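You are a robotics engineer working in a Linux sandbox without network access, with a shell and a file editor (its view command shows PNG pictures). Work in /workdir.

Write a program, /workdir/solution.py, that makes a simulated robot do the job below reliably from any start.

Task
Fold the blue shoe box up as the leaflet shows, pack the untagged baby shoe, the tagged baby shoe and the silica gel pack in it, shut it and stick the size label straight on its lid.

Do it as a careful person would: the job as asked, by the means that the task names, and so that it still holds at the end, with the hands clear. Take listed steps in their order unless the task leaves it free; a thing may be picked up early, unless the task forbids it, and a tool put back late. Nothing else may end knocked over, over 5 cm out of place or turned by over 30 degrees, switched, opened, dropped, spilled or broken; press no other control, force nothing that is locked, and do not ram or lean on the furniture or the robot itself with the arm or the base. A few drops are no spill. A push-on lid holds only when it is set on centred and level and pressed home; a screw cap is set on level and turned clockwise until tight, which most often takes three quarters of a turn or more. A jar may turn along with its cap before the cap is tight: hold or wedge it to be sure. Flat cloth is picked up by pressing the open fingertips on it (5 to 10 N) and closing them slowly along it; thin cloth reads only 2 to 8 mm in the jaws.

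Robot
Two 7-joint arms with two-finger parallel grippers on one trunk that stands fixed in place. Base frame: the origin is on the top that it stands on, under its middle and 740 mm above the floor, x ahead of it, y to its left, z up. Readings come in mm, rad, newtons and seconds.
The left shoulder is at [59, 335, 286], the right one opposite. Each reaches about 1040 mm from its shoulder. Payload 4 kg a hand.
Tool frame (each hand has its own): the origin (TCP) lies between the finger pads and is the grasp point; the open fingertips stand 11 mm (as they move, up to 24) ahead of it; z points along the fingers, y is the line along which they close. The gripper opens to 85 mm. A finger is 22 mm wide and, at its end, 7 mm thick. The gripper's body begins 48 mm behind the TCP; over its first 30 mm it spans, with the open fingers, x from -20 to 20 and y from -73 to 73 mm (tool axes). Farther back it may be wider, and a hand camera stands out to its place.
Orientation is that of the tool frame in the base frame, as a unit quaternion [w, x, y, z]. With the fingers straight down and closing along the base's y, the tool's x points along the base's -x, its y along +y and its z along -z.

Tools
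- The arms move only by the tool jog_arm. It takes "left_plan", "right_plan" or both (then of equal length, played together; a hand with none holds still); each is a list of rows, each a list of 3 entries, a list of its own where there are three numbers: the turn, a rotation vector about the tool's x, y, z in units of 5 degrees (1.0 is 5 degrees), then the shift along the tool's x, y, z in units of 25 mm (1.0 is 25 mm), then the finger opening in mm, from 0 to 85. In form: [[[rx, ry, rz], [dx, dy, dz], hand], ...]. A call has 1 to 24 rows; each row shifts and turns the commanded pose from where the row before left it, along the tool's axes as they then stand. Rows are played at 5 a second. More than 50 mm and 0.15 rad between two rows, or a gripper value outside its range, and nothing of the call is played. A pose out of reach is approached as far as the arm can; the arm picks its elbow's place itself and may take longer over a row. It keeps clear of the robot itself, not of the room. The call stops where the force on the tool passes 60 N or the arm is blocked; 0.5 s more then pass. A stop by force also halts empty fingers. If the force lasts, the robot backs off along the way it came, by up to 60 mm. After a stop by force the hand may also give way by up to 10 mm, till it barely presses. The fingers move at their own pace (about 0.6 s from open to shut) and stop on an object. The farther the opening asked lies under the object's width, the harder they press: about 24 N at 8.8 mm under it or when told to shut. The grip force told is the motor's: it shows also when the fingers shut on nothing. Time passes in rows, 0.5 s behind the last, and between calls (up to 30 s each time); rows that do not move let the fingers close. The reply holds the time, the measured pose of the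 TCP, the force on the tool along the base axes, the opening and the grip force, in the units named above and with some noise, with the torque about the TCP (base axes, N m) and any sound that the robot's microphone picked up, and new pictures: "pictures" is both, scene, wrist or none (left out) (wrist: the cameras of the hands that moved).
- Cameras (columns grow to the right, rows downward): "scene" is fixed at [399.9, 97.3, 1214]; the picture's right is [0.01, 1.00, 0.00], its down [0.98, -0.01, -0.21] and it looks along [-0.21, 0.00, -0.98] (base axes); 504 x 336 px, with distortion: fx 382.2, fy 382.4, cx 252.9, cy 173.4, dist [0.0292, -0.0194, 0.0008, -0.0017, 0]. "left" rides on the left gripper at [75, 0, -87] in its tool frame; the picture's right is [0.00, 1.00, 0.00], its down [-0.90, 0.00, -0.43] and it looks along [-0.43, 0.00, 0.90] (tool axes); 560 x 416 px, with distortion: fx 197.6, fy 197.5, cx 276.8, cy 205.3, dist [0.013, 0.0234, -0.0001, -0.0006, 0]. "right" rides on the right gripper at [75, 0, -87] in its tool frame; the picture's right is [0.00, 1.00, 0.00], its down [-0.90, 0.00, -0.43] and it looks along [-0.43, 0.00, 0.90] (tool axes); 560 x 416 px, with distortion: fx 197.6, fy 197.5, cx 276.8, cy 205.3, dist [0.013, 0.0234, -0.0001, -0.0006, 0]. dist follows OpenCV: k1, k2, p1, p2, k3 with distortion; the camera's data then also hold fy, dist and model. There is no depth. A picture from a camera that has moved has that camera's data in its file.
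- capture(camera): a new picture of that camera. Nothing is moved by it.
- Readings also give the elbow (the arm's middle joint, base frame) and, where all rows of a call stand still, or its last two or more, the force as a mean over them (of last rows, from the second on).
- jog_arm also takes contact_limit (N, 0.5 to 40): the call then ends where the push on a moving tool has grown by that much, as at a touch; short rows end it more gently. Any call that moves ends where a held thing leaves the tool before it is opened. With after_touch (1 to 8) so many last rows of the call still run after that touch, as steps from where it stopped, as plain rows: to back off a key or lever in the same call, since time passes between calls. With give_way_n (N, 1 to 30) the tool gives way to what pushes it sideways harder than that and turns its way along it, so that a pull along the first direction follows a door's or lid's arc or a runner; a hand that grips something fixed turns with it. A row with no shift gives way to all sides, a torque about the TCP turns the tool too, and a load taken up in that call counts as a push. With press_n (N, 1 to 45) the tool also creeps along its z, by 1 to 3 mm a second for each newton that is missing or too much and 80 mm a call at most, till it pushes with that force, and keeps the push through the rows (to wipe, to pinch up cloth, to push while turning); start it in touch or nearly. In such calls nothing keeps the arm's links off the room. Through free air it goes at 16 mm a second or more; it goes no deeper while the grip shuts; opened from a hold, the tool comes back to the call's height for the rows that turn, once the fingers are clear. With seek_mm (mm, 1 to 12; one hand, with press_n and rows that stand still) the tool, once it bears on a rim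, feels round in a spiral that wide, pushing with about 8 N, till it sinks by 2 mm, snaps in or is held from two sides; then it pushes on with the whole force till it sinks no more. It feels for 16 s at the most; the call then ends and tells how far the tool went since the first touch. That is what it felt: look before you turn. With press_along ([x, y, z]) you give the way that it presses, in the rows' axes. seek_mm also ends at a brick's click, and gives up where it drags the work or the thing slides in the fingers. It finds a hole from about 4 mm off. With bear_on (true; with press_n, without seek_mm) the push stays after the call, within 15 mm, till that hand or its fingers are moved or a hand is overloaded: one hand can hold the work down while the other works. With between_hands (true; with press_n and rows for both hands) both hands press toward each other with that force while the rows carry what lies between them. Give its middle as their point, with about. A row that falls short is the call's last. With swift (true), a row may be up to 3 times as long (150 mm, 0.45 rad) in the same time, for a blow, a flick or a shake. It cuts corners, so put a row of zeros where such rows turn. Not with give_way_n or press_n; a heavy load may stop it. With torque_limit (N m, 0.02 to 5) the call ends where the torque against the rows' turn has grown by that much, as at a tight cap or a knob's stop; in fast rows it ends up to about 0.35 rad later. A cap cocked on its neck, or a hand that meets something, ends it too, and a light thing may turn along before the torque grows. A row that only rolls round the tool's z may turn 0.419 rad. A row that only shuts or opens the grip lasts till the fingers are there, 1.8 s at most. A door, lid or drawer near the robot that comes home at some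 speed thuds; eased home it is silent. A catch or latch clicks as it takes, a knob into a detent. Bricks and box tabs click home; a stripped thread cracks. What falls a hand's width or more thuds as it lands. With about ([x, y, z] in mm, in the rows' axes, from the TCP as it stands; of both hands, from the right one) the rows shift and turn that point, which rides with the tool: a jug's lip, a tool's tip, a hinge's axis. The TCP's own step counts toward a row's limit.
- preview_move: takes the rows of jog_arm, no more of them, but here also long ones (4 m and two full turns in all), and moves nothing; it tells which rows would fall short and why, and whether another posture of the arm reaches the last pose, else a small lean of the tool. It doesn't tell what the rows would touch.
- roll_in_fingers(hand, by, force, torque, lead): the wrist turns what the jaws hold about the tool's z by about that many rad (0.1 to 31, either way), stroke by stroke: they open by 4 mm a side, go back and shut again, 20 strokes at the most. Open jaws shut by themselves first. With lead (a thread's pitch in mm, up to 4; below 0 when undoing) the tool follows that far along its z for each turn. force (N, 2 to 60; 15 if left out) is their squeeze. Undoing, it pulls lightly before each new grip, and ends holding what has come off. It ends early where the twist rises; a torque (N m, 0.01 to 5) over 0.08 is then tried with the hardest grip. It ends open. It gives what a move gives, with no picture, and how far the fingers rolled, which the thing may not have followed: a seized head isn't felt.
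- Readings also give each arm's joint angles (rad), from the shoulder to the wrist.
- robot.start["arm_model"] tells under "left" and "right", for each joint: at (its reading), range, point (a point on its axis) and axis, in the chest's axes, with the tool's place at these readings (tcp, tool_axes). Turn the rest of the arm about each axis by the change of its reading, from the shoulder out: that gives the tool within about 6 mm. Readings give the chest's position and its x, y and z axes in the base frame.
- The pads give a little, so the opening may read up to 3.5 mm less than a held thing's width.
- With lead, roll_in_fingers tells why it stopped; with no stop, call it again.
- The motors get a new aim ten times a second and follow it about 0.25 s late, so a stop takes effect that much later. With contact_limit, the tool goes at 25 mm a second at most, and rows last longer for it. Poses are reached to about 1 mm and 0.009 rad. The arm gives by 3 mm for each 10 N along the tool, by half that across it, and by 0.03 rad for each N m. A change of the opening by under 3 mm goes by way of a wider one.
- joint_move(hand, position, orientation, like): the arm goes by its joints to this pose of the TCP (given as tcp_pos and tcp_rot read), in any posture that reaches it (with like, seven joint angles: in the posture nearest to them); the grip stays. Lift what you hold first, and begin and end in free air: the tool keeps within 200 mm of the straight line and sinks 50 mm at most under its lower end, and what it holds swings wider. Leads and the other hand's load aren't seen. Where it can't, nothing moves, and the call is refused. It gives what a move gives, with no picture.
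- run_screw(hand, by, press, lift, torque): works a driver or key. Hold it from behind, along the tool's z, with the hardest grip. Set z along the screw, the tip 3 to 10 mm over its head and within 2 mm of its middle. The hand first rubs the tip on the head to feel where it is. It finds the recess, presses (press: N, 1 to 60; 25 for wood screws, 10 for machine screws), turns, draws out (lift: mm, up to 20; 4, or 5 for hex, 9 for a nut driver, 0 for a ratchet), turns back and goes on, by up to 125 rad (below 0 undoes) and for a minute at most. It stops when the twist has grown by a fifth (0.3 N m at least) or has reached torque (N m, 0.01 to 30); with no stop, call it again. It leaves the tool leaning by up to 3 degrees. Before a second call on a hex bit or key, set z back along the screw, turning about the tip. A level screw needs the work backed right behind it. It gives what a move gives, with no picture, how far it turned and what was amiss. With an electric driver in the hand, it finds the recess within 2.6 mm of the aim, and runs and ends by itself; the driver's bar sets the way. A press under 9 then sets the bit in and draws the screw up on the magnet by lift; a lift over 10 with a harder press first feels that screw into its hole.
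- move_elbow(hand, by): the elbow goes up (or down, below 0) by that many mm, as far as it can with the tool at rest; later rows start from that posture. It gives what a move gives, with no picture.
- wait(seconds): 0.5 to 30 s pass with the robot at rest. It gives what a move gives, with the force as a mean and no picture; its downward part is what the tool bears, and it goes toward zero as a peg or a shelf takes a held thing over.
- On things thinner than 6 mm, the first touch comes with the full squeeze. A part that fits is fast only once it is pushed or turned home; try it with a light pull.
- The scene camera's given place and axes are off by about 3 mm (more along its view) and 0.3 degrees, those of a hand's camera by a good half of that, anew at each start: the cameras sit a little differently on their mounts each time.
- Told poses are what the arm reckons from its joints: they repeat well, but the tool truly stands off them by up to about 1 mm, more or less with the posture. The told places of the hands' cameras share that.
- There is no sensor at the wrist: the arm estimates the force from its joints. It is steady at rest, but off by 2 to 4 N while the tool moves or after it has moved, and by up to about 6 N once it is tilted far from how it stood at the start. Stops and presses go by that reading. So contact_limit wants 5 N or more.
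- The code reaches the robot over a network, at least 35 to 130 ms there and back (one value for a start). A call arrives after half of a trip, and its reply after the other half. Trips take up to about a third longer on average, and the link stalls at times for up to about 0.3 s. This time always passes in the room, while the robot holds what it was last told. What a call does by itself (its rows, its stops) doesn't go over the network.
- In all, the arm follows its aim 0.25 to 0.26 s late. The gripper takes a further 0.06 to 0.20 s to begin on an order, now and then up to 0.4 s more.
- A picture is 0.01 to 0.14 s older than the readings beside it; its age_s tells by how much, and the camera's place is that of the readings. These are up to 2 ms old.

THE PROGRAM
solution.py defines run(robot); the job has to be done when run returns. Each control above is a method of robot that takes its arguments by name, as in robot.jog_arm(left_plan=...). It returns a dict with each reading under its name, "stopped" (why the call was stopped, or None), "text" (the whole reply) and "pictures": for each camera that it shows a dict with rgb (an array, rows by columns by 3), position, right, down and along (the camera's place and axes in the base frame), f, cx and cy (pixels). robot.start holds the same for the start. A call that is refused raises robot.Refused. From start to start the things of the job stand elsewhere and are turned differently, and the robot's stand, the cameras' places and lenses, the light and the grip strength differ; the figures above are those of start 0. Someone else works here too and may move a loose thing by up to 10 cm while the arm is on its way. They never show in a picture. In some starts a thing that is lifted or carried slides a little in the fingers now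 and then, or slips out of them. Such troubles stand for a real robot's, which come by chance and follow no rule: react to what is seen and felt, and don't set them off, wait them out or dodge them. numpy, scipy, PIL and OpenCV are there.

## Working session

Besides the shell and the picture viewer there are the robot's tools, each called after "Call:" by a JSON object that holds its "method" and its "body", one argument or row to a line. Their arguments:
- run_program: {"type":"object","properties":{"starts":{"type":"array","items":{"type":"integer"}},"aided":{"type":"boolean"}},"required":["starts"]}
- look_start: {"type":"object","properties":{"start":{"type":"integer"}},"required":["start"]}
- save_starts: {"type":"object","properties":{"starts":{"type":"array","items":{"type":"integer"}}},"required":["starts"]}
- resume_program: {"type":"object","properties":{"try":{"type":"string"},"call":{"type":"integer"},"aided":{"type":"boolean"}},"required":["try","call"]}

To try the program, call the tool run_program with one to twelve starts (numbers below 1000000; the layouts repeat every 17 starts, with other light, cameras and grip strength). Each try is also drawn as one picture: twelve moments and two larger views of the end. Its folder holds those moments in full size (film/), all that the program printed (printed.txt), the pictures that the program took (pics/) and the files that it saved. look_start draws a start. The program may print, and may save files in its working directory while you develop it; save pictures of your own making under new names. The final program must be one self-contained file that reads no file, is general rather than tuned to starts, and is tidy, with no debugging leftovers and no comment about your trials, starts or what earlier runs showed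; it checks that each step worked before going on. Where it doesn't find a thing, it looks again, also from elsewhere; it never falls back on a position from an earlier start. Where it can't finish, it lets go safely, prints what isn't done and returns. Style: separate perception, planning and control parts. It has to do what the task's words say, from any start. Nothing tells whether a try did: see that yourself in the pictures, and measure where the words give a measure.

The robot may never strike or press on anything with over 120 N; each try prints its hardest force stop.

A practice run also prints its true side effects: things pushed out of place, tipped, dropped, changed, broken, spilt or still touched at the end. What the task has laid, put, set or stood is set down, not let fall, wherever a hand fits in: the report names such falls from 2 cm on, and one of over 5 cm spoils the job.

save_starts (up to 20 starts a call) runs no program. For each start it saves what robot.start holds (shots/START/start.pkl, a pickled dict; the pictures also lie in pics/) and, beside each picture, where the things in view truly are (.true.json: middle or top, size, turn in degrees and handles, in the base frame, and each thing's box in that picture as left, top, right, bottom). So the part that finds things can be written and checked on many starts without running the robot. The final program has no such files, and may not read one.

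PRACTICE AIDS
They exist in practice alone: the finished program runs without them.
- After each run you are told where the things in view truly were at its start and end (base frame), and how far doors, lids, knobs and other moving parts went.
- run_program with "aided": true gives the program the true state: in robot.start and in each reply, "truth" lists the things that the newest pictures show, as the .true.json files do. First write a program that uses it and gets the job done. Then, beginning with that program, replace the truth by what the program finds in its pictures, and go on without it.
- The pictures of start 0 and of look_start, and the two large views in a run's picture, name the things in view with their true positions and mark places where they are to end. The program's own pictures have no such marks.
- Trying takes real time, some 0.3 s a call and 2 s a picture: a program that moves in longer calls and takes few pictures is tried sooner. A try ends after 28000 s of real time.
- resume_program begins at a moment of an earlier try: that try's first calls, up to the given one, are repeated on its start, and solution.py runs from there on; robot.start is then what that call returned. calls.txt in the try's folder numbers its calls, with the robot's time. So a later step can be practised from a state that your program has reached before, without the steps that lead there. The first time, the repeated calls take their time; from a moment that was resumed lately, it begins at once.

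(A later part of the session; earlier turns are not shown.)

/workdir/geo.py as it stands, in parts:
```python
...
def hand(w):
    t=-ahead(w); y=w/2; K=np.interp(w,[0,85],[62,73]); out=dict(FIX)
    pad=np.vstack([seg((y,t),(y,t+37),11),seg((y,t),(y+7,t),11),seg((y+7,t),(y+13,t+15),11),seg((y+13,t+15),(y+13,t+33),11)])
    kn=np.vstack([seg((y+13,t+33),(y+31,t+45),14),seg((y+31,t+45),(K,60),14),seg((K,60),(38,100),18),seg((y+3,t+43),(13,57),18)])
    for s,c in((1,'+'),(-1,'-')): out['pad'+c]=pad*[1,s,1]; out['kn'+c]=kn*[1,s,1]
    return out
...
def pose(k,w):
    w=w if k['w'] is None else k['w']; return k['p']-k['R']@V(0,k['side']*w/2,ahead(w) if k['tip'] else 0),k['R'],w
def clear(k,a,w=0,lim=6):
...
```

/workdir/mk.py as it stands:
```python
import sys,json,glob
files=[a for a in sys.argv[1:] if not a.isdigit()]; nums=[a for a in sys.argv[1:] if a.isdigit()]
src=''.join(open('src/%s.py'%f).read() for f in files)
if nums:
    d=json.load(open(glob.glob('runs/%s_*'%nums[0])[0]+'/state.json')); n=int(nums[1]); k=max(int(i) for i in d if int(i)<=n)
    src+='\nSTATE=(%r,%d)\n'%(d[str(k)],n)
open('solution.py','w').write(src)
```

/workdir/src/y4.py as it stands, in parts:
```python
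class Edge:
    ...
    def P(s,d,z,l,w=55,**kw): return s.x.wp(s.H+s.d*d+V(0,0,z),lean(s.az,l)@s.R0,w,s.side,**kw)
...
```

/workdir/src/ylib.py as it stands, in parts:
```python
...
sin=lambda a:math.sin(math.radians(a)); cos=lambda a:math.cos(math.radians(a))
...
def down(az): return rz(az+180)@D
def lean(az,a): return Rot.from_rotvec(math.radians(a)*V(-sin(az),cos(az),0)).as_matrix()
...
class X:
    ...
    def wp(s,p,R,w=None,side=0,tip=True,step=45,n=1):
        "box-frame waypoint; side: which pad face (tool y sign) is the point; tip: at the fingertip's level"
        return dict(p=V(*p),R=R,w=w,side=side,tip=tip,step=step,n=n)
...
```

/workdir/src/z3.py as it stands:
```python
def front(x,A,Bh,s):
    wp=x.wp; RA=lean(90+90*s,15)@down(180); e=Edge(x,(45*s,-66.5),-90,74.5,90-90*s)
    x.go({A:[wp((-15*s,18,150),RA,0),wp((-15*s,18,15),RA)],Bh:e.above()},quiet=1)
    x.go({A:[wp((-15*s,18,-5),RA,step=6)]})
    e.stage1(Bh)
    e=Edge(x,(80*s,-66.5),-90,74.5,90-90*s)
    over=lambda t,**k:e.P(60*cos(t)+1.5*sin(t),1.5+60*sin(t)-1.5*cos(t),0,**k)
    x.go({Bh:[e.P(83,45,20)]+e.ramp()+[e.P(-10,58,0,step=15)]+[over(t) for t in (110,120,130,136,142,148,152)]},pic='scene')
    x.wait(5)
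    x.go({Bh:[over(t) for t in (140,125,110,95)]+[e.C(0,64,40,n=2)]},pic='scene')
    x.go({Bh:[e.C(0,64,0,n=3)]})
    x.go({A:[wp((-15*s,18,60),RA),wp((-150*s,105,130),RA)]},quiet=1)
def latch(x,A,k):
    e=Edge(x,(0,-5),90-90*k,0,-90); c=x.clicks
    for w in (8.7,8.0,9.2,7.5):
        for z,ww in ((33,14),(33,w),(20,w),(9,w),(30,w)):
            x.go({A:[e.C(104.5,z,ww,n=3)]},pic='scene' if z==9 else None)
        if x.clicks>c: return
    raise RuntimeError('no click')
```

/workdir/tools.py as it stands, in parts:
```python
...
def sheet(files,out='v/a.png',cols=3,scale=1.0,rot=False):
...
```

```bash
cd /workdir; cat runs/045_start16/log.txt | cut -c1-200;  cat runs/045_start33/log.txt | head -12| cut -c1-200; python -c "
from tools import *
f=sorted(glob.glob('runs/045_start33/film/*.png')); print(f)
sheet(f[2:8],cols=3,scale=1.0)"
```

```text
3 t10 r err [-0.2 -0.  10.2] F [-6.1  4.4 26.5] w 0.0
5 t14 l err [ 2.  -6.1  0. ] F [ 1.7 -9.9 -2.4] w 56.4
6 t16 l err [ 0.6  0.6 -0. ] F [-0.4  2.4  0. ] w 55.2
   ANG 6 bw=0 fw=15 l=-0 lbe=0 lfe=0 low=0 lwt=-0 rbe=0 rfe=0 row=0 box [274.0, 91.0, 2.0] 89.0 0
7 t20 l err [-1.5 -8.9 11.6] F [  6.  -10.6  29.5] w 58.0
   ANG 7 bw=-0 fw=130 lbe=0 lfe=0 low=0 rbe=0 rfe=0 riw=-0 row=0 rwt=-0 box [273.0, 91.0, 2.0] 89.0 0
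9 t28 l err [ 0.1  0.2 -0.8] F [-0.4  0.7 -0.8] w 40.4
   ANG 9 bw=0 fw=134 lbe=0 lfe=-1 low=0 lwt=-0 rfe=-1 riw=-0 row=0 rwt=-0 box [275.0, 92.0, 2.0] 90.0 0
10 t29 l err [ 0.3  0.3 -0.6] F [-1.2  0.8 -1. ] w 0.0
12 t33 l err [ 0.2  0.1 -0.2] F [-1.5  0.9 -0.6] w 0.0
   ANG 12 bw=-0 fw=79 lbe=0 lfe=-1 liw=-0 llw=0 low=0 lwt=-0 rfe=-1 box [263.0, 90.0, 2.0] 91.0 0
14 t42 l err [0.7 0.2 6.1] F [ 1.1  4.9 16. ] w 0.0 r err [ 0.1 -0.4 -0.6] F [0.3 0.7 0.8] w 54.8
16 t45 r err [-0.  -0.8  0.3] F [ 1.8  0.7 -0.4] w 54.8
17 t47 r err [ 0.6 -0.3  0.6] F [ 0.8 -0.2  0.3] w 54.8
   ANG 17 bw~=0 fw=77 lbe=0 lfe=-2 liw=0 low=0 lwt=-0 rfe=-1 row=0 rwt=-0 box [264.0, 91.0, 2.0] 91.0 0
18 t53 r err [ 0.5 -0.5 -0.5] F [1.  1.7 0.3] w 0.0
19 t56 r err [ 1.  -0.9  0.3] F [0.9 1.5 1.6] w 0.0
20 t60 r err [-0.1 -0.8  2.5] F [-0.4  1.3  7.1] w 0.0
   ANG 20 bw=-0 fw=60 lbe=0 lfe=-8 liw=0 low=0 lwt=-0 rfe=-1 row=0 rwt=0 box [284.0, 82.0, 2.0] 103.0 0
ABORT back wall
3 t10 r err [ 0.2  0.1 10.3] F [-6.6  3.6 22.7] w 0.0
5 t14 l err [ 2.3 -5.4  0.5] F [ 3.6 -8.8 -1.9] w 57.3
6 t16 l err [0.6 0.4 0.2] F [-0.8  0.5 -0.3] w 55.2
   ANG 6 bw=0 fw=15 l=-0 lbe=0 lfe=0 low=0 lwt=-0 rbe=0 rfe=0 row=0 box [274.0, 91.0, 2.0] 89.0 0
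7 t21 l err [-0.6 -8.1 11. ] F [ 4.3 -8.7 28.7] w 59.6
   ANG 7 bw=0 fw=130 lbe=0 lfe=0 low=0 rbe=0 rfe=-0 riw=-0 row=0 rwt=-0 box [273.0, 91.0, 2.0] 90.0 0
9 t28 l err [ 1.2  0.2 -0.2] F [ 0.  -0.8 -0.8] w 40.5
   ANG 9 bw=0 fw=134 lbe=0 lfe=-0 low=0 lwt=-0 rfe=-0 riw=-0 row=0 rwt=-0 box [275.0, 92.0, 2.0] 90.0 0
10 t30 l err [1.2 0.1 0.1] F [ 0.1 -0.5  0.5] w 0.0
12 t33 l err [ 1.1  0.5 -0.5] F [-0.7  0.2 -0.3] w 0.0
   ANG 12 bw=0 fw=79 lbe=0 lfe=-0 liw=-0 llw=0 low=0 lwt=-0 rfe=-0 box [264.0, 90.0, 2.0] 91.0 0
14 t42 l err [0.3 0.5 6.4] F [ 2.3  3.8 14.9] w 0.0 r err [ 0.1 -0.3  0. ] F [-1.4 -0.3  1.9] w 55.7
['runs/045_start33/film/00_0s.png', 'runs/045_start33/film/01_5s.png', 'runs/045_start33/film/02_12s.png', 'runs/045_start33/film/03_21s.png', 'runs/045_start33/film/04_26s.png', 'runs/045_start33/film/05_28s.png', 'runs/045_start33/film/06_33s.png', 'runs/045_start33/film/07_39s.png', 'runs/045_start33/film/08_45s.png', 'runs/045_start33/film/09_56s.png', 'runs/045_start33/film/10_61s.png', 'runs/045_start33/film/11_61s.png']
```

View /workdir/v/a.png

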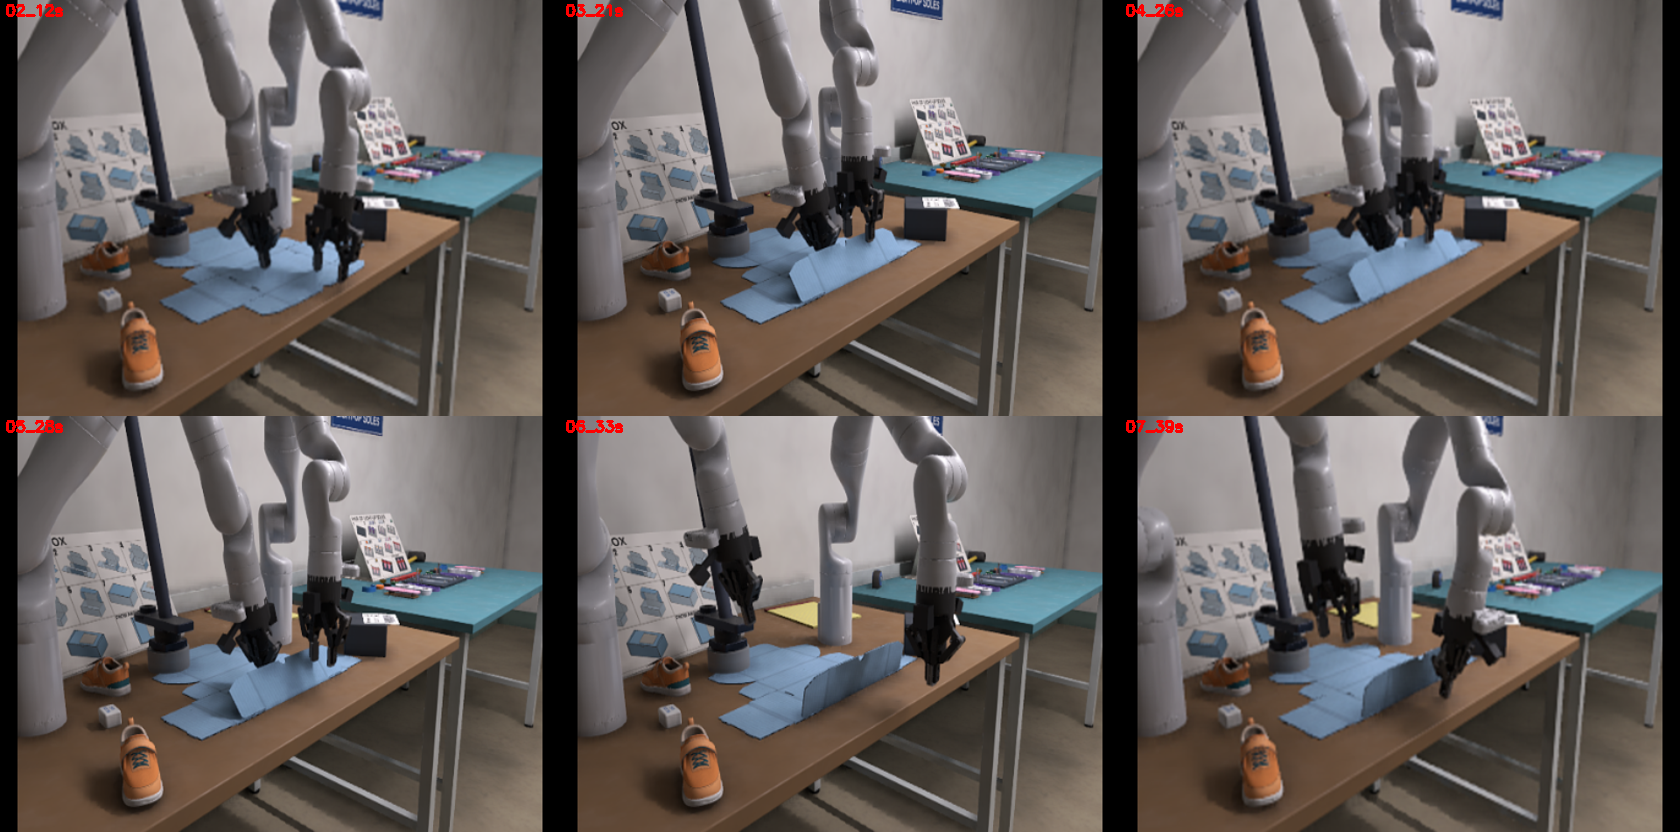

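```bash
cd /workdir && sed -i 's/RA=lean(90+90\*s,15)@down(180); e=Edge/RA=lean(90+90*s,15)@lean(90,6)@down(-90); e=Edge/; s/-15\*s,18,/-22*s,20,/g' src/z3.py && cat > t2.py <<'E'
from geo import *
from scipy.spatial import cKDTree
exec(open('src/y4.py').read())
s=1; RA=lean(90+90*s,15)@lean(90,6)@down(-90); k=wp((-22,20,3),RA,0)
def cloud(k,w=0):
    p,R,w=pose(k,w); return np.vstack(list(hand(w).values()))@R.T+p
for t in (60,90,110,120,130,140,150):
    e=Edge(x,(80*s,-66.5),-90,74.5,90-90*s); b=e.P(60*cos(t)+1.5*sin(t),1.5+60*sin(t)-1.5*cos(t),0)
    print(t,clear(k,{'fw':t},lim=15),'| hh',cKDTree(cloud(k)).query(cloud(b))[0].min().round())
e=Edge(x,(45*s,-66.5),-90,74.5,90-90*s)
for b in [e.P(66,0,6),e.P(42,50,6)]: print(cKDTree(cloud(k)).query(cloud(b))[0].min().round())
E
python t2.py; python mk.py ylib y4 y5 y7 z1 z2 z3 m
```

```text
60 pad+/table 0, pad+/floor -1, pad-/table 2, pad-/floor -1 | hh 46.0
90 pad+/table 0, pad+/floor -1, pad-/table 2, pad-/floor -1 | hh 46.0
110 pad+/table 0, pad+/floor -1, pad-/table 2, pad-/floor -1 | hh 45.0
120 pad+/table 0, pad+/floor -1, pad-/table 2, pad-/floor -1 | hh 45.0
130 pad+/table 0, pad+/floor -1, pad-/table 2, pad-/floor -1 | hh 42.0
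140 pad+/table 0, pad+/floor -1, kn+/fw 15, pad-/table 2, pad-/floor -1, kn-/fw 15 | hh 37.0
150 pad+/table 0, pad+/floor -1, pad+/fw 13, kn+/fw 9, pad-/table 2, pad-/floor -1, pad-/fw 13, kn-/fw 10 | hh 30.0
35.0
29.0
```

Call:
{"method": "run_program", "body": {
  "starts": [16,33,50],
  "aided": true
}}

```text
start 16: the program ran to its end; ended at 106 s after 41 calls; force stops 1, the hardest at 71 N; side effects: shoebox left back ear is still touched; shoebox right side is still touched; shoebox right inner is still touched; shoebox left side is still touched; picture: runs/046_start16/film.png
truly, at the start (base frame, mm): blue shoe box middle [276.0, 90.0, 2.0], turned 88.0 degrees; untagged baby shoe middle [356.0, -306.0, 31.0], turned -113.0 degrees; blue shoe box inside top [272.0, 90.0, 3.0], turned 88.0 degrees; tagged baby shoe middle [11.0, -168.0, 31.0], turned 103.0 degrees; silica gel pack middle [157.0, -242.0, 13.0], turned 171.0 degrees; size label middle [327.0, 458.0, 75.0], turned 124.0 degrees; shoe strap middle [363.0, -309.0, 46.0], turned to -0.0 degrees (shut 0.0, open 110.0); blue shoe box front wall middle [380.0, 87.0, 2.0], turned to 0.0 degrees (shut 90.0, open 0.0); blue shoe box right front ear middle [382.0, 222.0, 2.0], turned to -0.0 degrees (shut 90.0, open 0.0); blue shoe box left front ear middle [375.0, -48.0, 2.0], turned to -0.0 degrees (shut 90.0, open 0.0); blue shoe box right outer wall middle [280.0, 236.0, 2.0], turned to -0.0 degrees (shut 90.0, open 0.0); blue shoe box left inner wall middle [270.0, -137.0, 2.0], turned to 0.0 degrees (shut 90.0, open 0.0); blue shoe box right wall top middle [281.0, 277.0, 2.0], turned to 0.0 degrees (shut 90.0, open 0.0); blue shoe box left wall top middle [271.0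, -97.0, 2.0], turned to 0.0 degrees (shut 90.0, open 0.0); blue shoe box right inner wall middle [282.0, 317.0, 2.0], turned to 0.0 degrees (shut 90.0, open 0.0); blue shoe box left outer wall middle [272.0, -56.0, 2.0], turned to -0.0 degrees (shut 90.0, open 0.0)
truly, at the end (base frame, mm): blue shoe box middle [420.0, 60.0, 3.0], turned 91.0 degrees; untagged baby shoe middle [356.0, -306.0, 31.0], turned -113.0 degrees; blue shoe box inside top [416.0, 60.0, 4.0], turned 91.0 degrees; tagged baby shoe middle [11.0, -168.0, 31.0], turned 103.0 degrees; silica gel pack middle [157.0, -242.0, 13.0], turned 171.0 degrees; size label middle [327.0, 458.0, 75.0], turned 124.0 degrees; blue shoe box right wall top middle [419.0, 167.0, 80.0], turned to 34.8 degrees (shut 90.0, open 0.0); blue shoe box right inner wall middle [419.0, 147.0, 51.0], turned to 115.5 degrees (shut 90.0, open 0.0); blue shoe box left back ear middle [375.0, -62.0, 42.0], turned to 55.3 degrees (shut 90.0, open 0.0); blue shoe box right outer wall middle [419.0, 169.0, 40.0], turned to 89.7 degrees (shut 90.0, open 0.0); blue shoe box left outer wall middle [421.0, -86.0, 2.0], turned to -1.1 degrees (shut 90.0, open 0.0); blue shoe box right front ear middle [463.0, 166.0, 44.0], turned to 89.5 degrees (shut 90.0, open 0.0); blue shoe box right back ear middle [379.0, 164.0, 42.0], turned to 90.6 degrees (shut 90.0, open 0.0); blue shoe box left wall top middle [422.0, -127.0, 2.0], turned to 1.4 degrees (shut 90.0, open 0.0); blue shoe box left inner wall middle [422.0, -167.0, 2.0], turned to 0.7 degrees (shut 90.0, open 0.0); blue shoe box left front ear middle [498.0, -74.0, 38.0], turned to -5.6 degrees (shut 90.0, open 0.0)
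truly, parts that move: shoe strap turns from 0 (shut) to 110 (open) degrees: -0 at the start, -0 to -0 on the way, -0 at the end; blue shoe box front wall turns from 90 (shut) to 0 (open) degrees: 0 at the start, 0 to 143.3 on the way, 76 at the end; blue shoe box right front ear turns from 90 (shut) to 0 (open) degrees: -0 at the start, -18.2 to 161.3 on the way, 89.5 at the end; blue shoe box left front ear turns from 90 (shut) to 0 (open) degrees: -0 at the start, -18.2 to -0 on the way, -5.6 at the end; blue shoe box right outer wall turns from 90 (shut) to 0 (open) degrees: -0 at the start, -0 to 90.4 on the way, 89.7 at the end; blue shoe box left inner wall turns from 90 (shut) to 0 (open) degrees: 0 at the start, 0 to 0.7 on the way, 0.7 at the end; blue shoe box right wall top turns from 90 (shut) to 0 (open) degrees: 0 at the start, -1.2 to 34.8 on the way, 34.8 at the end; blue shoe box left wall top turns from 90 (shut) to 0 (open) degrees: 0 at the start, 0 to 2 on the way, 1.4 at the end

start 33: the program ran to its end; ended at 106 s after 40 calls; force stops 1, the hardest at 62 N; side effects: shoebox left back ear is still touched; shoebox right side is still touched; shoebox right inner is still touched; shoebox left side is still touched; shoebox does not stay where it was left; picture: runs/046_start33/film.png
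truly, at the start (base frame, mm): blue shoe box middle [276.0, 90.0, 2.0], turned 88.0 degrees; untagged baby shoe middle [356.0, -306.0, 31.0], turned -113.0 degrees; blue shoe box inside top [272.0, 90.0, 3.0], turned 88.0 degrees; tagged baby shoe middle [11.0, -168.0, 31.0], turned 103.0 degrees; silica gel pack middle [157.0, -242.0, 13.0], turned 171.0 degrees; size label middle [327.0, 458.0, 75.0], turned 124.0 degrees; shoe strap middle [363.0, -309.0, 46.0], turned to -0.0 degrees (shut 0.0, open 110.0); blue shoe box front wall middle [380.0, 87.0, 2.0], turned to 0.0 degrees (shut 90.0, open 0.0); blue shoe box right front ear middle [382.0, 222.0, 2.0], turned to -0.0 degrees (shut 90.0, open 0.0); blue shoe box left front ear middle [375.0, -48.0, 2.0], turned to -0.0 degrees (shut 90.0, open 0.0); blue shoe box left inner wall middle [270.0, -137.0, 2.0], turned to 0.0 degrees (shut 90.0, open 0.0); blue shoe box left wall top middle [271.0, -97.0, 2.0], turned to 0.0 degrees (shut 90.0, open 0.0); blue shoe box right outer wall middle [280.0, 236.0, 2.0], turned to -0.0 degrees (shut 90.0, open 0.0); blue shoe box left outer wall middle [272.0, -56.0, 2.0], turned to -0.0 degrees (shut 90.0, open 0.0); blue shoe box right wall top middle [281.0, 277.0, 2.0], turned to 0.0 degrees (shut 90.0, open 0.0); blue shoe box right inner wall middle [282.0, 317.0, 2.0], turned to 0.0 degrees (shut 90.0, open 0.0)
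truly, at the end (base frame, mm): blue shoe box middle [418.0, 60.0, 2.0], turned 91.0 degrees; untagged baby shoe middle [356.0, -306.0, 31.0], turned -113.0 degrees; blue shoe box inside top [414.0, 60.0, 3.0], turned 91.0 degrees; tagged baby shoe middle [11.0, -168.0, 31.0], turned 103.0 degrees; silica gel pack middle [157.0, -242.0, 13.0], turned 171.0 degrees; size label middle [327.0, 458.0, 75.0], turned 124.0 degrees; blue shoe box right wall top middle [416.0, 167.0, 80.0], turned to 1.5 degrees (shut 90.0, open 0.0); blue shoe box right inner wall middle [416.0, 132.0, 69.0], turned to 109.2 degrees (shut 90.0, open 0.0); blue shoe box left back ear middle [376.0, -63.0, 40.0], turned to 55.1 degrees (shut 90.0, open 0.0); blue shoe box left outer wall middle [421.0, -85.0, 2.0], turned to -0.4 degrees (shut 90.0, open 0.0); blue shoe box right outer wall middle [416.0, 168.0, 39.0], turned to 91.5 degrees (shut 90.0, open 0.0); blue shoe box right front ear middle [462.0, 163.0, 44.0], turned to 96.8 degrees (shut 90.0, open 0.0); blue shoe box left wall top middle [421.0, -126.0, 2.0], turned to 0.8 degrees (shut 90.0, open 0.0); blue shoe box right back ear middle [374.0, 151.0, 40.0], turned to 117.0 degrees (shut 90.0, open 0.0); blue shoe box left inner wall middle [422.0, -167.0, 2.0], turned to 0.1 degrees (shut 90.0, open 0.0); blue shoe box left front ear middle [496.0, -73.0, 37.0], turned to -0.7 degrees (shut 90.0, open 0.0)
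truly, parts that move: shoe strap turns from 0 (shut) to 110 (open) degrees: -0 at the start, -0 to -0 on the way, -0 at the end; blue shoe box front wall turns from 90 (shut) to 0 (open) degrees: 0 at the start, 0 to 142.3 on the way, 74.4 at the end; blue shoe box right front ear turns from 90 (shut) to 0 (open) degrees: -0 at the start, -14.9 to 164.9 on the way, 96.8 at the end; blue shoe box left front ear turns from 90 (shut) to 0 (open) degrees: -0 at the start, -14.9 to -0 on the way, -0.7 at the end; blue shoe box left inner wall turns from 90 (shut) to 0 (open) degrees: 0 at the start, 0 to 0.1 on the way, 0.1 at the end; blue shoe box left wall top turns from 90 (shut) to 0 (open) degrees: 0 at the start, 0 to 0.8 on the way, 0.8 at the end; blue shoe box right outer wall turns from 90 (shut) to 0 (open) degrees: -0 at the start, -0 to 91.6 on the way, 91.5 at the end; blue shoe box left outer wall turns from 90 (shut) to 0 (open) degrees: -0 at the start, -0.4 to 0.2 on the way, -0.4 at the end

start 50: the program ran to its end; ended at 107 s after 41 calls; force stops 1, the hardest at 69 N; side effects: shoebox left back ear is still touched; shoebox right side is still touched; shoebox right inner is still touched; shoebox left side is still touched; picture: runs/046_start50/film.png
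truly, at the start (base frame, mm): blue shoe box middle [276.0, 90.0, 2.0], turned 88.0 degrees; untagged baby shoe middle [356.0, -306.0, 31.0], turned -113.0 degrees; blue shoe box inside top [272.0, 90.0, 3.0], turned 88.0 degrees; tagged baby shoe middle [11.0, -168.0, 31.0], turned 103.0 degrees; silica gel pack middle [157.0, -242.0, 13.0], turned 171.0 degrees; size label middle [327.0, 458.0, 75.0], turned 124.0 degrees; blue shoe box right front ear middle [382.0, 222.0, 2.0], turned to -0.0 degrees (shut 90.0, open 0.0); blue shoe box front wall middle [380.0, 87.0, 2.0], turned to 0.0 degrees (shut 90.0, open 0.0); blue shoe box right outer wall middle [280.0, 236.0, 2.0], turned to -0.0 degrees (shut 90.0, open 0.0); shoe strap middle [363.0, -309.0, 46.0], turned to -0.0 degrees (shut 0.0, open 110.0); blue shoe box right wall top middle [281.0, 277.0, 2.0], turned to 0.0 degrees (shut 90.0, open 0.0); blue shoe box left front ear middle [375.0, -48.0, 2.0], turned to -0.0 degrees (shut 90.0, open 0.0); blue shoe box right inner wall middle [282.0, 317.0, 2.0], turned to 0.0 degrees (shut 90.0, open 0.0); blue shoe box right back ear middle [177.0, 228.0, 2.0], turned to 0.0 degrees (shut 90.0, open 0.0); blue shoe box back wall middle [172.0, 93.0, 2.0], turned to -0.0 degrees (shut 90.0, open 0.0); blue shoe box left outer wall middle [272.0, -56.0, 2.0], turned to -0.0 degrees (shut 90.0, open 0.0)
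truly, at the end (base frame, mm): blue shoe box middle [422.0, 60.0, 2.0], turned 90.0 degrees; untagged baby shoe middle [356.0, -306.0, 31.0], turned -113.0 degrees; blue shoe box inside top [418.0, 60.0, 4.0], turned 90.0 degrees; tagged baby shoe middle [11.0, -168.0, 31.0], turned 103.0 degrees; silica gel pack middle [157.0, -242.0, 13.0], turned 171.0 degrees; size label middle [327.0, 458.0, 75.0], turned 124.0 degrees; blue shoe box right wall top middle [423.0, 168.0, 80.0], turned to -6.2 degrees (shut 90.0, open 0.0); blue shoe box right inner wall middle [423.0, 135.0, 67.0], turned to 122.6 degrees (shut 90.0, open 0.0); blue shoe box left back ear middle [378.0, -61.0, 40.0], turned to 55.1 degrees (shut 90.0, open 0.0); blue shoe box left outer wall middle [421.0, -86.0, 2.0], turned to -1.1 degrees (shut 90.0, open 0.0); blue shoe box right outer wall middle [423.0, 168.0, 39.0], turned to 90.8 degrees (shut 90.0, open 0.0); blue shoe box right front ear middle [468.0, 163.0, 44.0], turned to 92.7 degrees (shut 90.0, open 0.0); blue shoe box left wall top middle [421.0, -127.0, 2.0], turned to 1.4 degrees (shut 90.0, open 0.0); blue shoe box right back ear middle [384.0, 156.0, 39.0], turned to 109.4 degrees (shut 90.0, open 0.0); blue shoe box left inner wall middle [420.0, -167.0, 2.0], turned to 0.1 degrees (shut 90.0, open 0.0); blue shoe box left front ear middle [498.0, -75.0, 38.0], turned to -3.6 degrees (shut 90.0, open 0.0)
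truly, parts that move: blue shoe box right front ear turns from 90 (shut) to 0 (open) degrees: -0 at the start, -15.9 to 157.6 on the way, 92.7 at the end; blue shoe box front wall turns from 90 (shut) to 0 (open) degrees: 0 at the start, 0 to 142.4 on the way, 77.8 at the end; blue shoe box right outer wall turns from 90 (shut) to 0 (open) degrees: -0 at the start, -0 to 91 on the way, 90.8 at the end; shoe strap turns from 0 (shut) to 110 (open) degrees: -0 at the start, -0 to -0 on the way, -0 at the end; blue shoe box right wall top turns from 90 (shut) to 0 (open) degrees: 0 at the start, -6.2 to 13.2 on the way, -6.2 at the end; blue shoe box left front ear turns from 90 (shut) to 0 (open) degrees: -0 at the start, -15.9 to -0 on the way, -3.6 at the end; blue shoe box right inner wall turns from 90 (shut) to 0 (open) degrees: 0 at the start, 0 to 122.6 on the way, 122.6 at the end; blue shoe box right back ear turns from 90 (shut) to 0 (open) degrees: 0 at the start, 0 to 166.2 on the way, 109.4 at the end
```

```bash
cd /workdir; sed -E 's/ [a-z]+=-?[012]\b//g; s/ +/ /g; s/\.0\b//g' runs/046_start16/log.txt | cut -c1-200
```

```text
3 t10 r err [ 1. -0.8 8.9] F [-4.7 2.3 21. ] w 0
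5 t14 l err [ 2.1 -5.5 0.2] F [ 2.7 -9.1 -3.1] w 56.4
6 t16 l err [ 0.6 0.5 -0.4] F [-0.3 1.9 0.3] w 55.2
 ANG 6 fw=15 box [273, 91, 2] 89 0
7 t20 l err [-0.7 -3.1 5. ] F [ 0.6 -3.7 12.1] w 56.4
 ANG 7 fw=142 lfe=-12 rfe=-12 box [272, 91, 2] 89 0
9 t28 l err [ 0.6 0.4 -0.2] F [-0.5 1.1 -0.2] w 40.4
 ANG 9 fw=83 lfe=-6 rfe=-6 box [272, 91, 2] 89 0
10 t29 l err [-0.5 1.9 -0.3] F [-1.3 3.4 -0.5] w 3.2
12 t33 l err [ 0.7 0.2 -0.1] F [-0.5 1.6 1. ] w 2.8
 ANG 12 fw=90 rfe=-6 box [418, 64, 2] 90 0
14 t40 l err [-0.4 0.1 8.6] F [ 0.9 4.5 20.3] w 0 r err [ 0.3 -0. -0.1] F [0.6 0.4 0.4] w 54.8
16 t43 r err [-3.6 0.3 -0.1] F [-5.3 0.7 0.6] w 55.6
17 t45 r err [ 0.1 -0.3 0.7] F [1.4 0.3 0.1] w 54.8
 ANG 17 fw=83 lbe=17 rfe=-6 box [418, 64, 2] 90 0
18 t51 r err [ 3. -0.6 0.2] F [2.3 0.9 1.2] w 3.2
19 t54 r err [ 1.6 -0.3 -0.7] F [ 4.2 1.1 -1.1] w 2.8
20 t57 r err [ 1.4 -0.1 4. ] F [3.4 2.1 6.2] w 3.2
 ANG 20 bw=85 fw=83 lfe=-6 rfe=-6 box [420, 61, 3] 90 1
21 t59 r err [ 1.5 -0.1 12.1] F [-1. 6.4 27.1] w 3.6
22 t61 l err [ 0.4 0.1 -0.1] F [-1. 1.6 -0.2] w 0
 ANG 22 bw=84 fw=83 lfe=-6 rfe=-6 box [420, 61, 2] 90 0
24 t68 l err [0.5 0.4 0.2] F [-1. -0.7 -1.3] w 0
 ANG 24 bw=84 fw~=83 lfe=-6 rbe=169 box [422, 62, 2] 90 0
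25 t70 l err [-0.1 -0.1 -0.8] F [-0.4 1.2 1. ] w 0
 ANG 25 bw=84 fw~=83 lfe=-6 rfe=-6 box [422, 62, 2] 90 0
26 t75 l err [-0. -0. -1.] F [0.2 0.6 1.3] w 0
 ANG 26 bw~=84 fw=78 lfe=-6 rbe=90 rfe=161 box [419, 59, 2] 91 0
27 t77 l err [ 0.8 0.2 -0. ] F [-1.8 0.8 1. ] w 0
 ANG 27 bw=84 fw~=76 lfe=-6 rfe=88 box [419, 59, 2] 91 0
28 t79 l err [ 0.7 0.2 -1.5] F [0.9 1.6 0.9] w 55.2
30 t82 l err [ 5.9 -0.2 0.4] F [12.6 1. 3.3] w 56.8
31 t85 l err [ 0.4 -0.4 -0.8] F [ 0. -0.4 -0.1] w 54.8
 ANG 31 bw=84 fw~=76 lfe=-6 rbe=90 riw=16 box [419, 59, 2] 91 0
32 t88 l err [ 1.2 0.8 -0.3] F [2.4 0.5 0. ] w 55.2
 ANG 32 bw~=84 fw~=76 lfe=-6 rbe=90 rfe=88 riw=58 row=14 rwt=14 box [419, 59, 2] 91 0
33 t91 l err [ 2.1 -0.6 2.7] F [3.8 0.3 7.2] w 14.8
 ANG 33 bw~=84 fw~=76 lfe=-6 rbe=90 rfe=88 riw=53 row=63 rwt=7 box [420, 59, 2] 91 0
34 t93 l err [ 0.5 -0.1 0.1] F [-0.4 1.3 1.7] w 0
 ANG 34 bw=84 fw=76 lfe=-6 riw=35 box [420, 59, 2] 91 0
35 t96 l err [ 0.4 -0.9 -0.2] F [ 0.3 -0.5 1.2] w 0
36 t98 l err [ 1.2 -0.6 -0. ] F [-0. 0.8 3.4] w 0
 ANG 36 bw~=84 fw~=76 lfe=-6 rbe=91 rfe=91 riw=81 row=90 rwt=12 box [420, 59, 2] 91 0
37 t102 l err [0.6 0. 0.2] F [0.7 1.1 2.2] w 72.4
 ANG 37 bw~=84 fw~=76 lfe=-6 rbe=91 rfe=89 riw=91 row=88 rwt=10 box [420, 59, 2] 90 0
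38 t103 l err [-2.1 -0.9 8.7] F [-3.1 4.3 19.2] w 37.6
 ANG 38 bw~=84 fw~=77 lfe=-6 rbe=91 rfe=90 riw=118 row=90 rwt=16 box [420, 60, 2] 90 0
39 t105 l err [-7.9 -1. 13.8] F [-10.5 7. 30.8] w 31.6
 ANG 39 bw~=84 fw~=78 lfe=-6 rbe=91 rfe=90 riw=116 row=90 rwt=28 box [420, 60, 2] 90 0
 ! 40 ['stops so far: 1, the hardest at 71 N', 'stopped in row 3 (left hand): the force on the tool passed its limit at 71 N (the readings are from after the stop); the commanded pose is now the measu
 ANG 41 bw~=84 fw~=78 lfe=-6 rbe=91 rfe=90 riw=116 row=90 rwt=35 box [420, 60, 3] 91 0
ABORT stop
```

```bash
cd /workdir && for s in 33 50; do sed -E 's/ [a-z]+=-?[012]\b//g; s/ +/ /g; s/\.0\b//g' runs/046_start$s/log.txt | cut -c1-160 | tail -22; done; ls runs/046_start50/film; python -c "
from tools import *
f=[sorted(glob.glob('runs/046_start%d/pics/*scene.png'%s))[-k] for s in (16,33,50) for k in (3,1)]
ims=[cv2.imread(a) for a in f]; print([i.shape for i in ims])
sheet(f,cols=3)"
```

```text
27 t79 l err [ 0.1 -0.5 -0.1] F [-1.3 -0.7 -1.1] w 0
 ANG 27 bw=86 fw~=74 rfe=90 box [416, 60, 2] 92 0
28 t80 l err [ 1.1 -0.5 -0.6] F [-0.6 1.1 0.3] w 54.7
30 t84 l err [ 4.1 -0.7 -0.4] F [ 9.2 -0.4 2.1] w 56.4
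31 t86 l err [-0.2 -0.6 -0. ] F [ 0.4 0. -1.1] w 54.7
 ANG 31 bw=86 fw~=74 rbe=90 riw=15 box [417, 60, 2] 92 0
32 t89 l err [ 1.2 0.2 -0.1] F [ 4.1 -0.6 2.8] w 55.2
 ANG 32 bw~=86 fw~=74 rbe=90 rfe=90 riw=53 row=16 rwt=16 box [417, 60, 2] 92 0
33 t92 l err [ 1. -0.7 4.7] F [5.4 1.7 9.5] w 14.7
 ANG 33 bw~=86 fw~=74 rbe=90 rfe=90 riw=36 row=72 rwt=7 box [417, 61, 2] 91 0
34 t95 l err [ 0.3 -0.1 -0.1] F [ 0.7 0.7 -0.9] w 0
 ANG 34 bw=86 fw=74 riw=32 rwt=4 box [417, 61, 2] 91 0
35 t98 l err [ 0.2 0. -0.1] F [1.7 1.3 2.4] w 0
36 t100 l err [-0.5 -0.2 0.5] F [1.7 0.5 1.1] w 0
 ANG 36 bw~=86 fw~=74 rbe=90 rfe=91 riw=78 row=90 rwt=15 box [417, 61, 2] 91 0
37 t103 l err [ 0. -0.4 0.2] F [-0.1 1.4 0.4] w 72
 ANG 37 bw~=86 fw~=74 rbe=90 rfe=90 riw=89 row=86 rwt=12 box [417, 61, 2] 91 0
38 t105 l err [-7.6 -0.8 21. ] F [-5. 9.5 41.7] w 46.5
 ANG 38 bw~=86 fw~=76 lbe=55 rbe=119 rfe=99 riw=106 row=92 rwt=4 box [417, 61, 2] 91 0
 ! 39 ['stops so far: 1, the hardest at 62 N', 'stopped in row 4 (left hand): the force on the tool passed its limit at 62 N (the readings are from after the st
 ANG 40 bw~=86 fw~=76 rbe=117 rfe=97 riw=109 row=92 box [418, 60, 2] 91 0
ABORT stop
28 t79 l err [ 0. -0.6 -0.1] F [-0.9 -0.5 1.7] w 55.6
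30 t83 l err [ 6.8 -1.4 1.5] F [10.8 1.6 5.9] w 57.3
31 t85 l err [ 0.3 -1. 0.3] F [-0.4 -0. 1.7] w 55.6
 ANG 31 bw=87 fw~=76 lbe=55 lfe=-4 riw=16 box [421, 61, 2] 90 0
32 t88 l err [ 1. -0.1 0.4] F [0.6 0.1 3.3] w 56
 ANG 32 bw~=87 fw~=76 lbe=55 lfe=-4 rbe=90 rfe=83 riw=58 row=15 rwt=13 box [422, 61, 2] 90 0
33 t91 l err [ 1.8 -0.4 4.9] F [ 4.4 2.3 12.4] w 14.4
 ANG 33 bw~=87 fw~=76 lbe=55 lfe=-4 rfe=83 riw=45 row=68 rwt=6 box [422, 61, 2] 90 0
34 t93 l err [ 0.7 -1.5 0.7] F [-2.5 0.2 2.6] w 0
 ANG 34 bw=87 fw~=76 lbe=55 lfe=-4 riw=34 box [422, 61, 2] 90 0
35 t97 l err [ 0.8 -0.6 0.4] F [-0.4 0.1 1.5] w 0
36 t99 l err [ 0.6 -0.5 0.1] F [-2.2 1.4 3. ] w 0
 ANG 36 bw~=87 fw~=76 lbe=55 lfe=-4 rbe=90 rfe=91 riw=80 row=90 rwt=12 box [422, 61, 2] 90 0
37 t103 l err [ 1. -0.6 -0.1] F [-1.7 0.8 1.1] w 72
 ANG 37 bw~=87 fw~=76 lbe=55 rbe=90 rfe=89 riw=91 row=87 rwt=10 box [422, 61, 2] 90 0
38 t105 l err [-6.2 -0.8 19.2] F [-6. 8.4 40.3] w 44
 ANG 38 bw~=87 fw~=77 lbe=55 lfe=-4 rbe=114 rfe=96 riw=114 row=91 box [422, 61, 1] 90 0
39 t106 l err [-13.1 -0.9 26.8] F [-17. 15. 54.6] w 43.3
 ANG 39 bw~=87 fw~=77 lbe=55 lfe=-4 rbe=110 rfe=93 riw=118 row=90 rwt=-3 box [422, 61, 1] 90 0
 ! 40 ['stops so far: 1, the hardest at 69 N', 'stopped in row 2 (left hand): the force on the tool passed its limit at 69 N (the readings are from after the st
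 ANG 41 bw~=88 fw~=77 lbe=55 lfe=-4 rbe=110 rfe=93 riw=122 row=91 rwt=-6 box [422, 60, 2] 90 0
ABORT stop
00_0s.png
01_16s.png
02_26s.png
03_39s.png
04_52s.png
05_67s.png
06_69s.png
07_83s.png
08_88s.png
09_99s.png
10_105s.png
11_107s.png
[(336, 504, 3), (336, 504, 3), (336, 504, 3), (336, 504, 3), (336, 504, 3), (336, 504, 3)]
```

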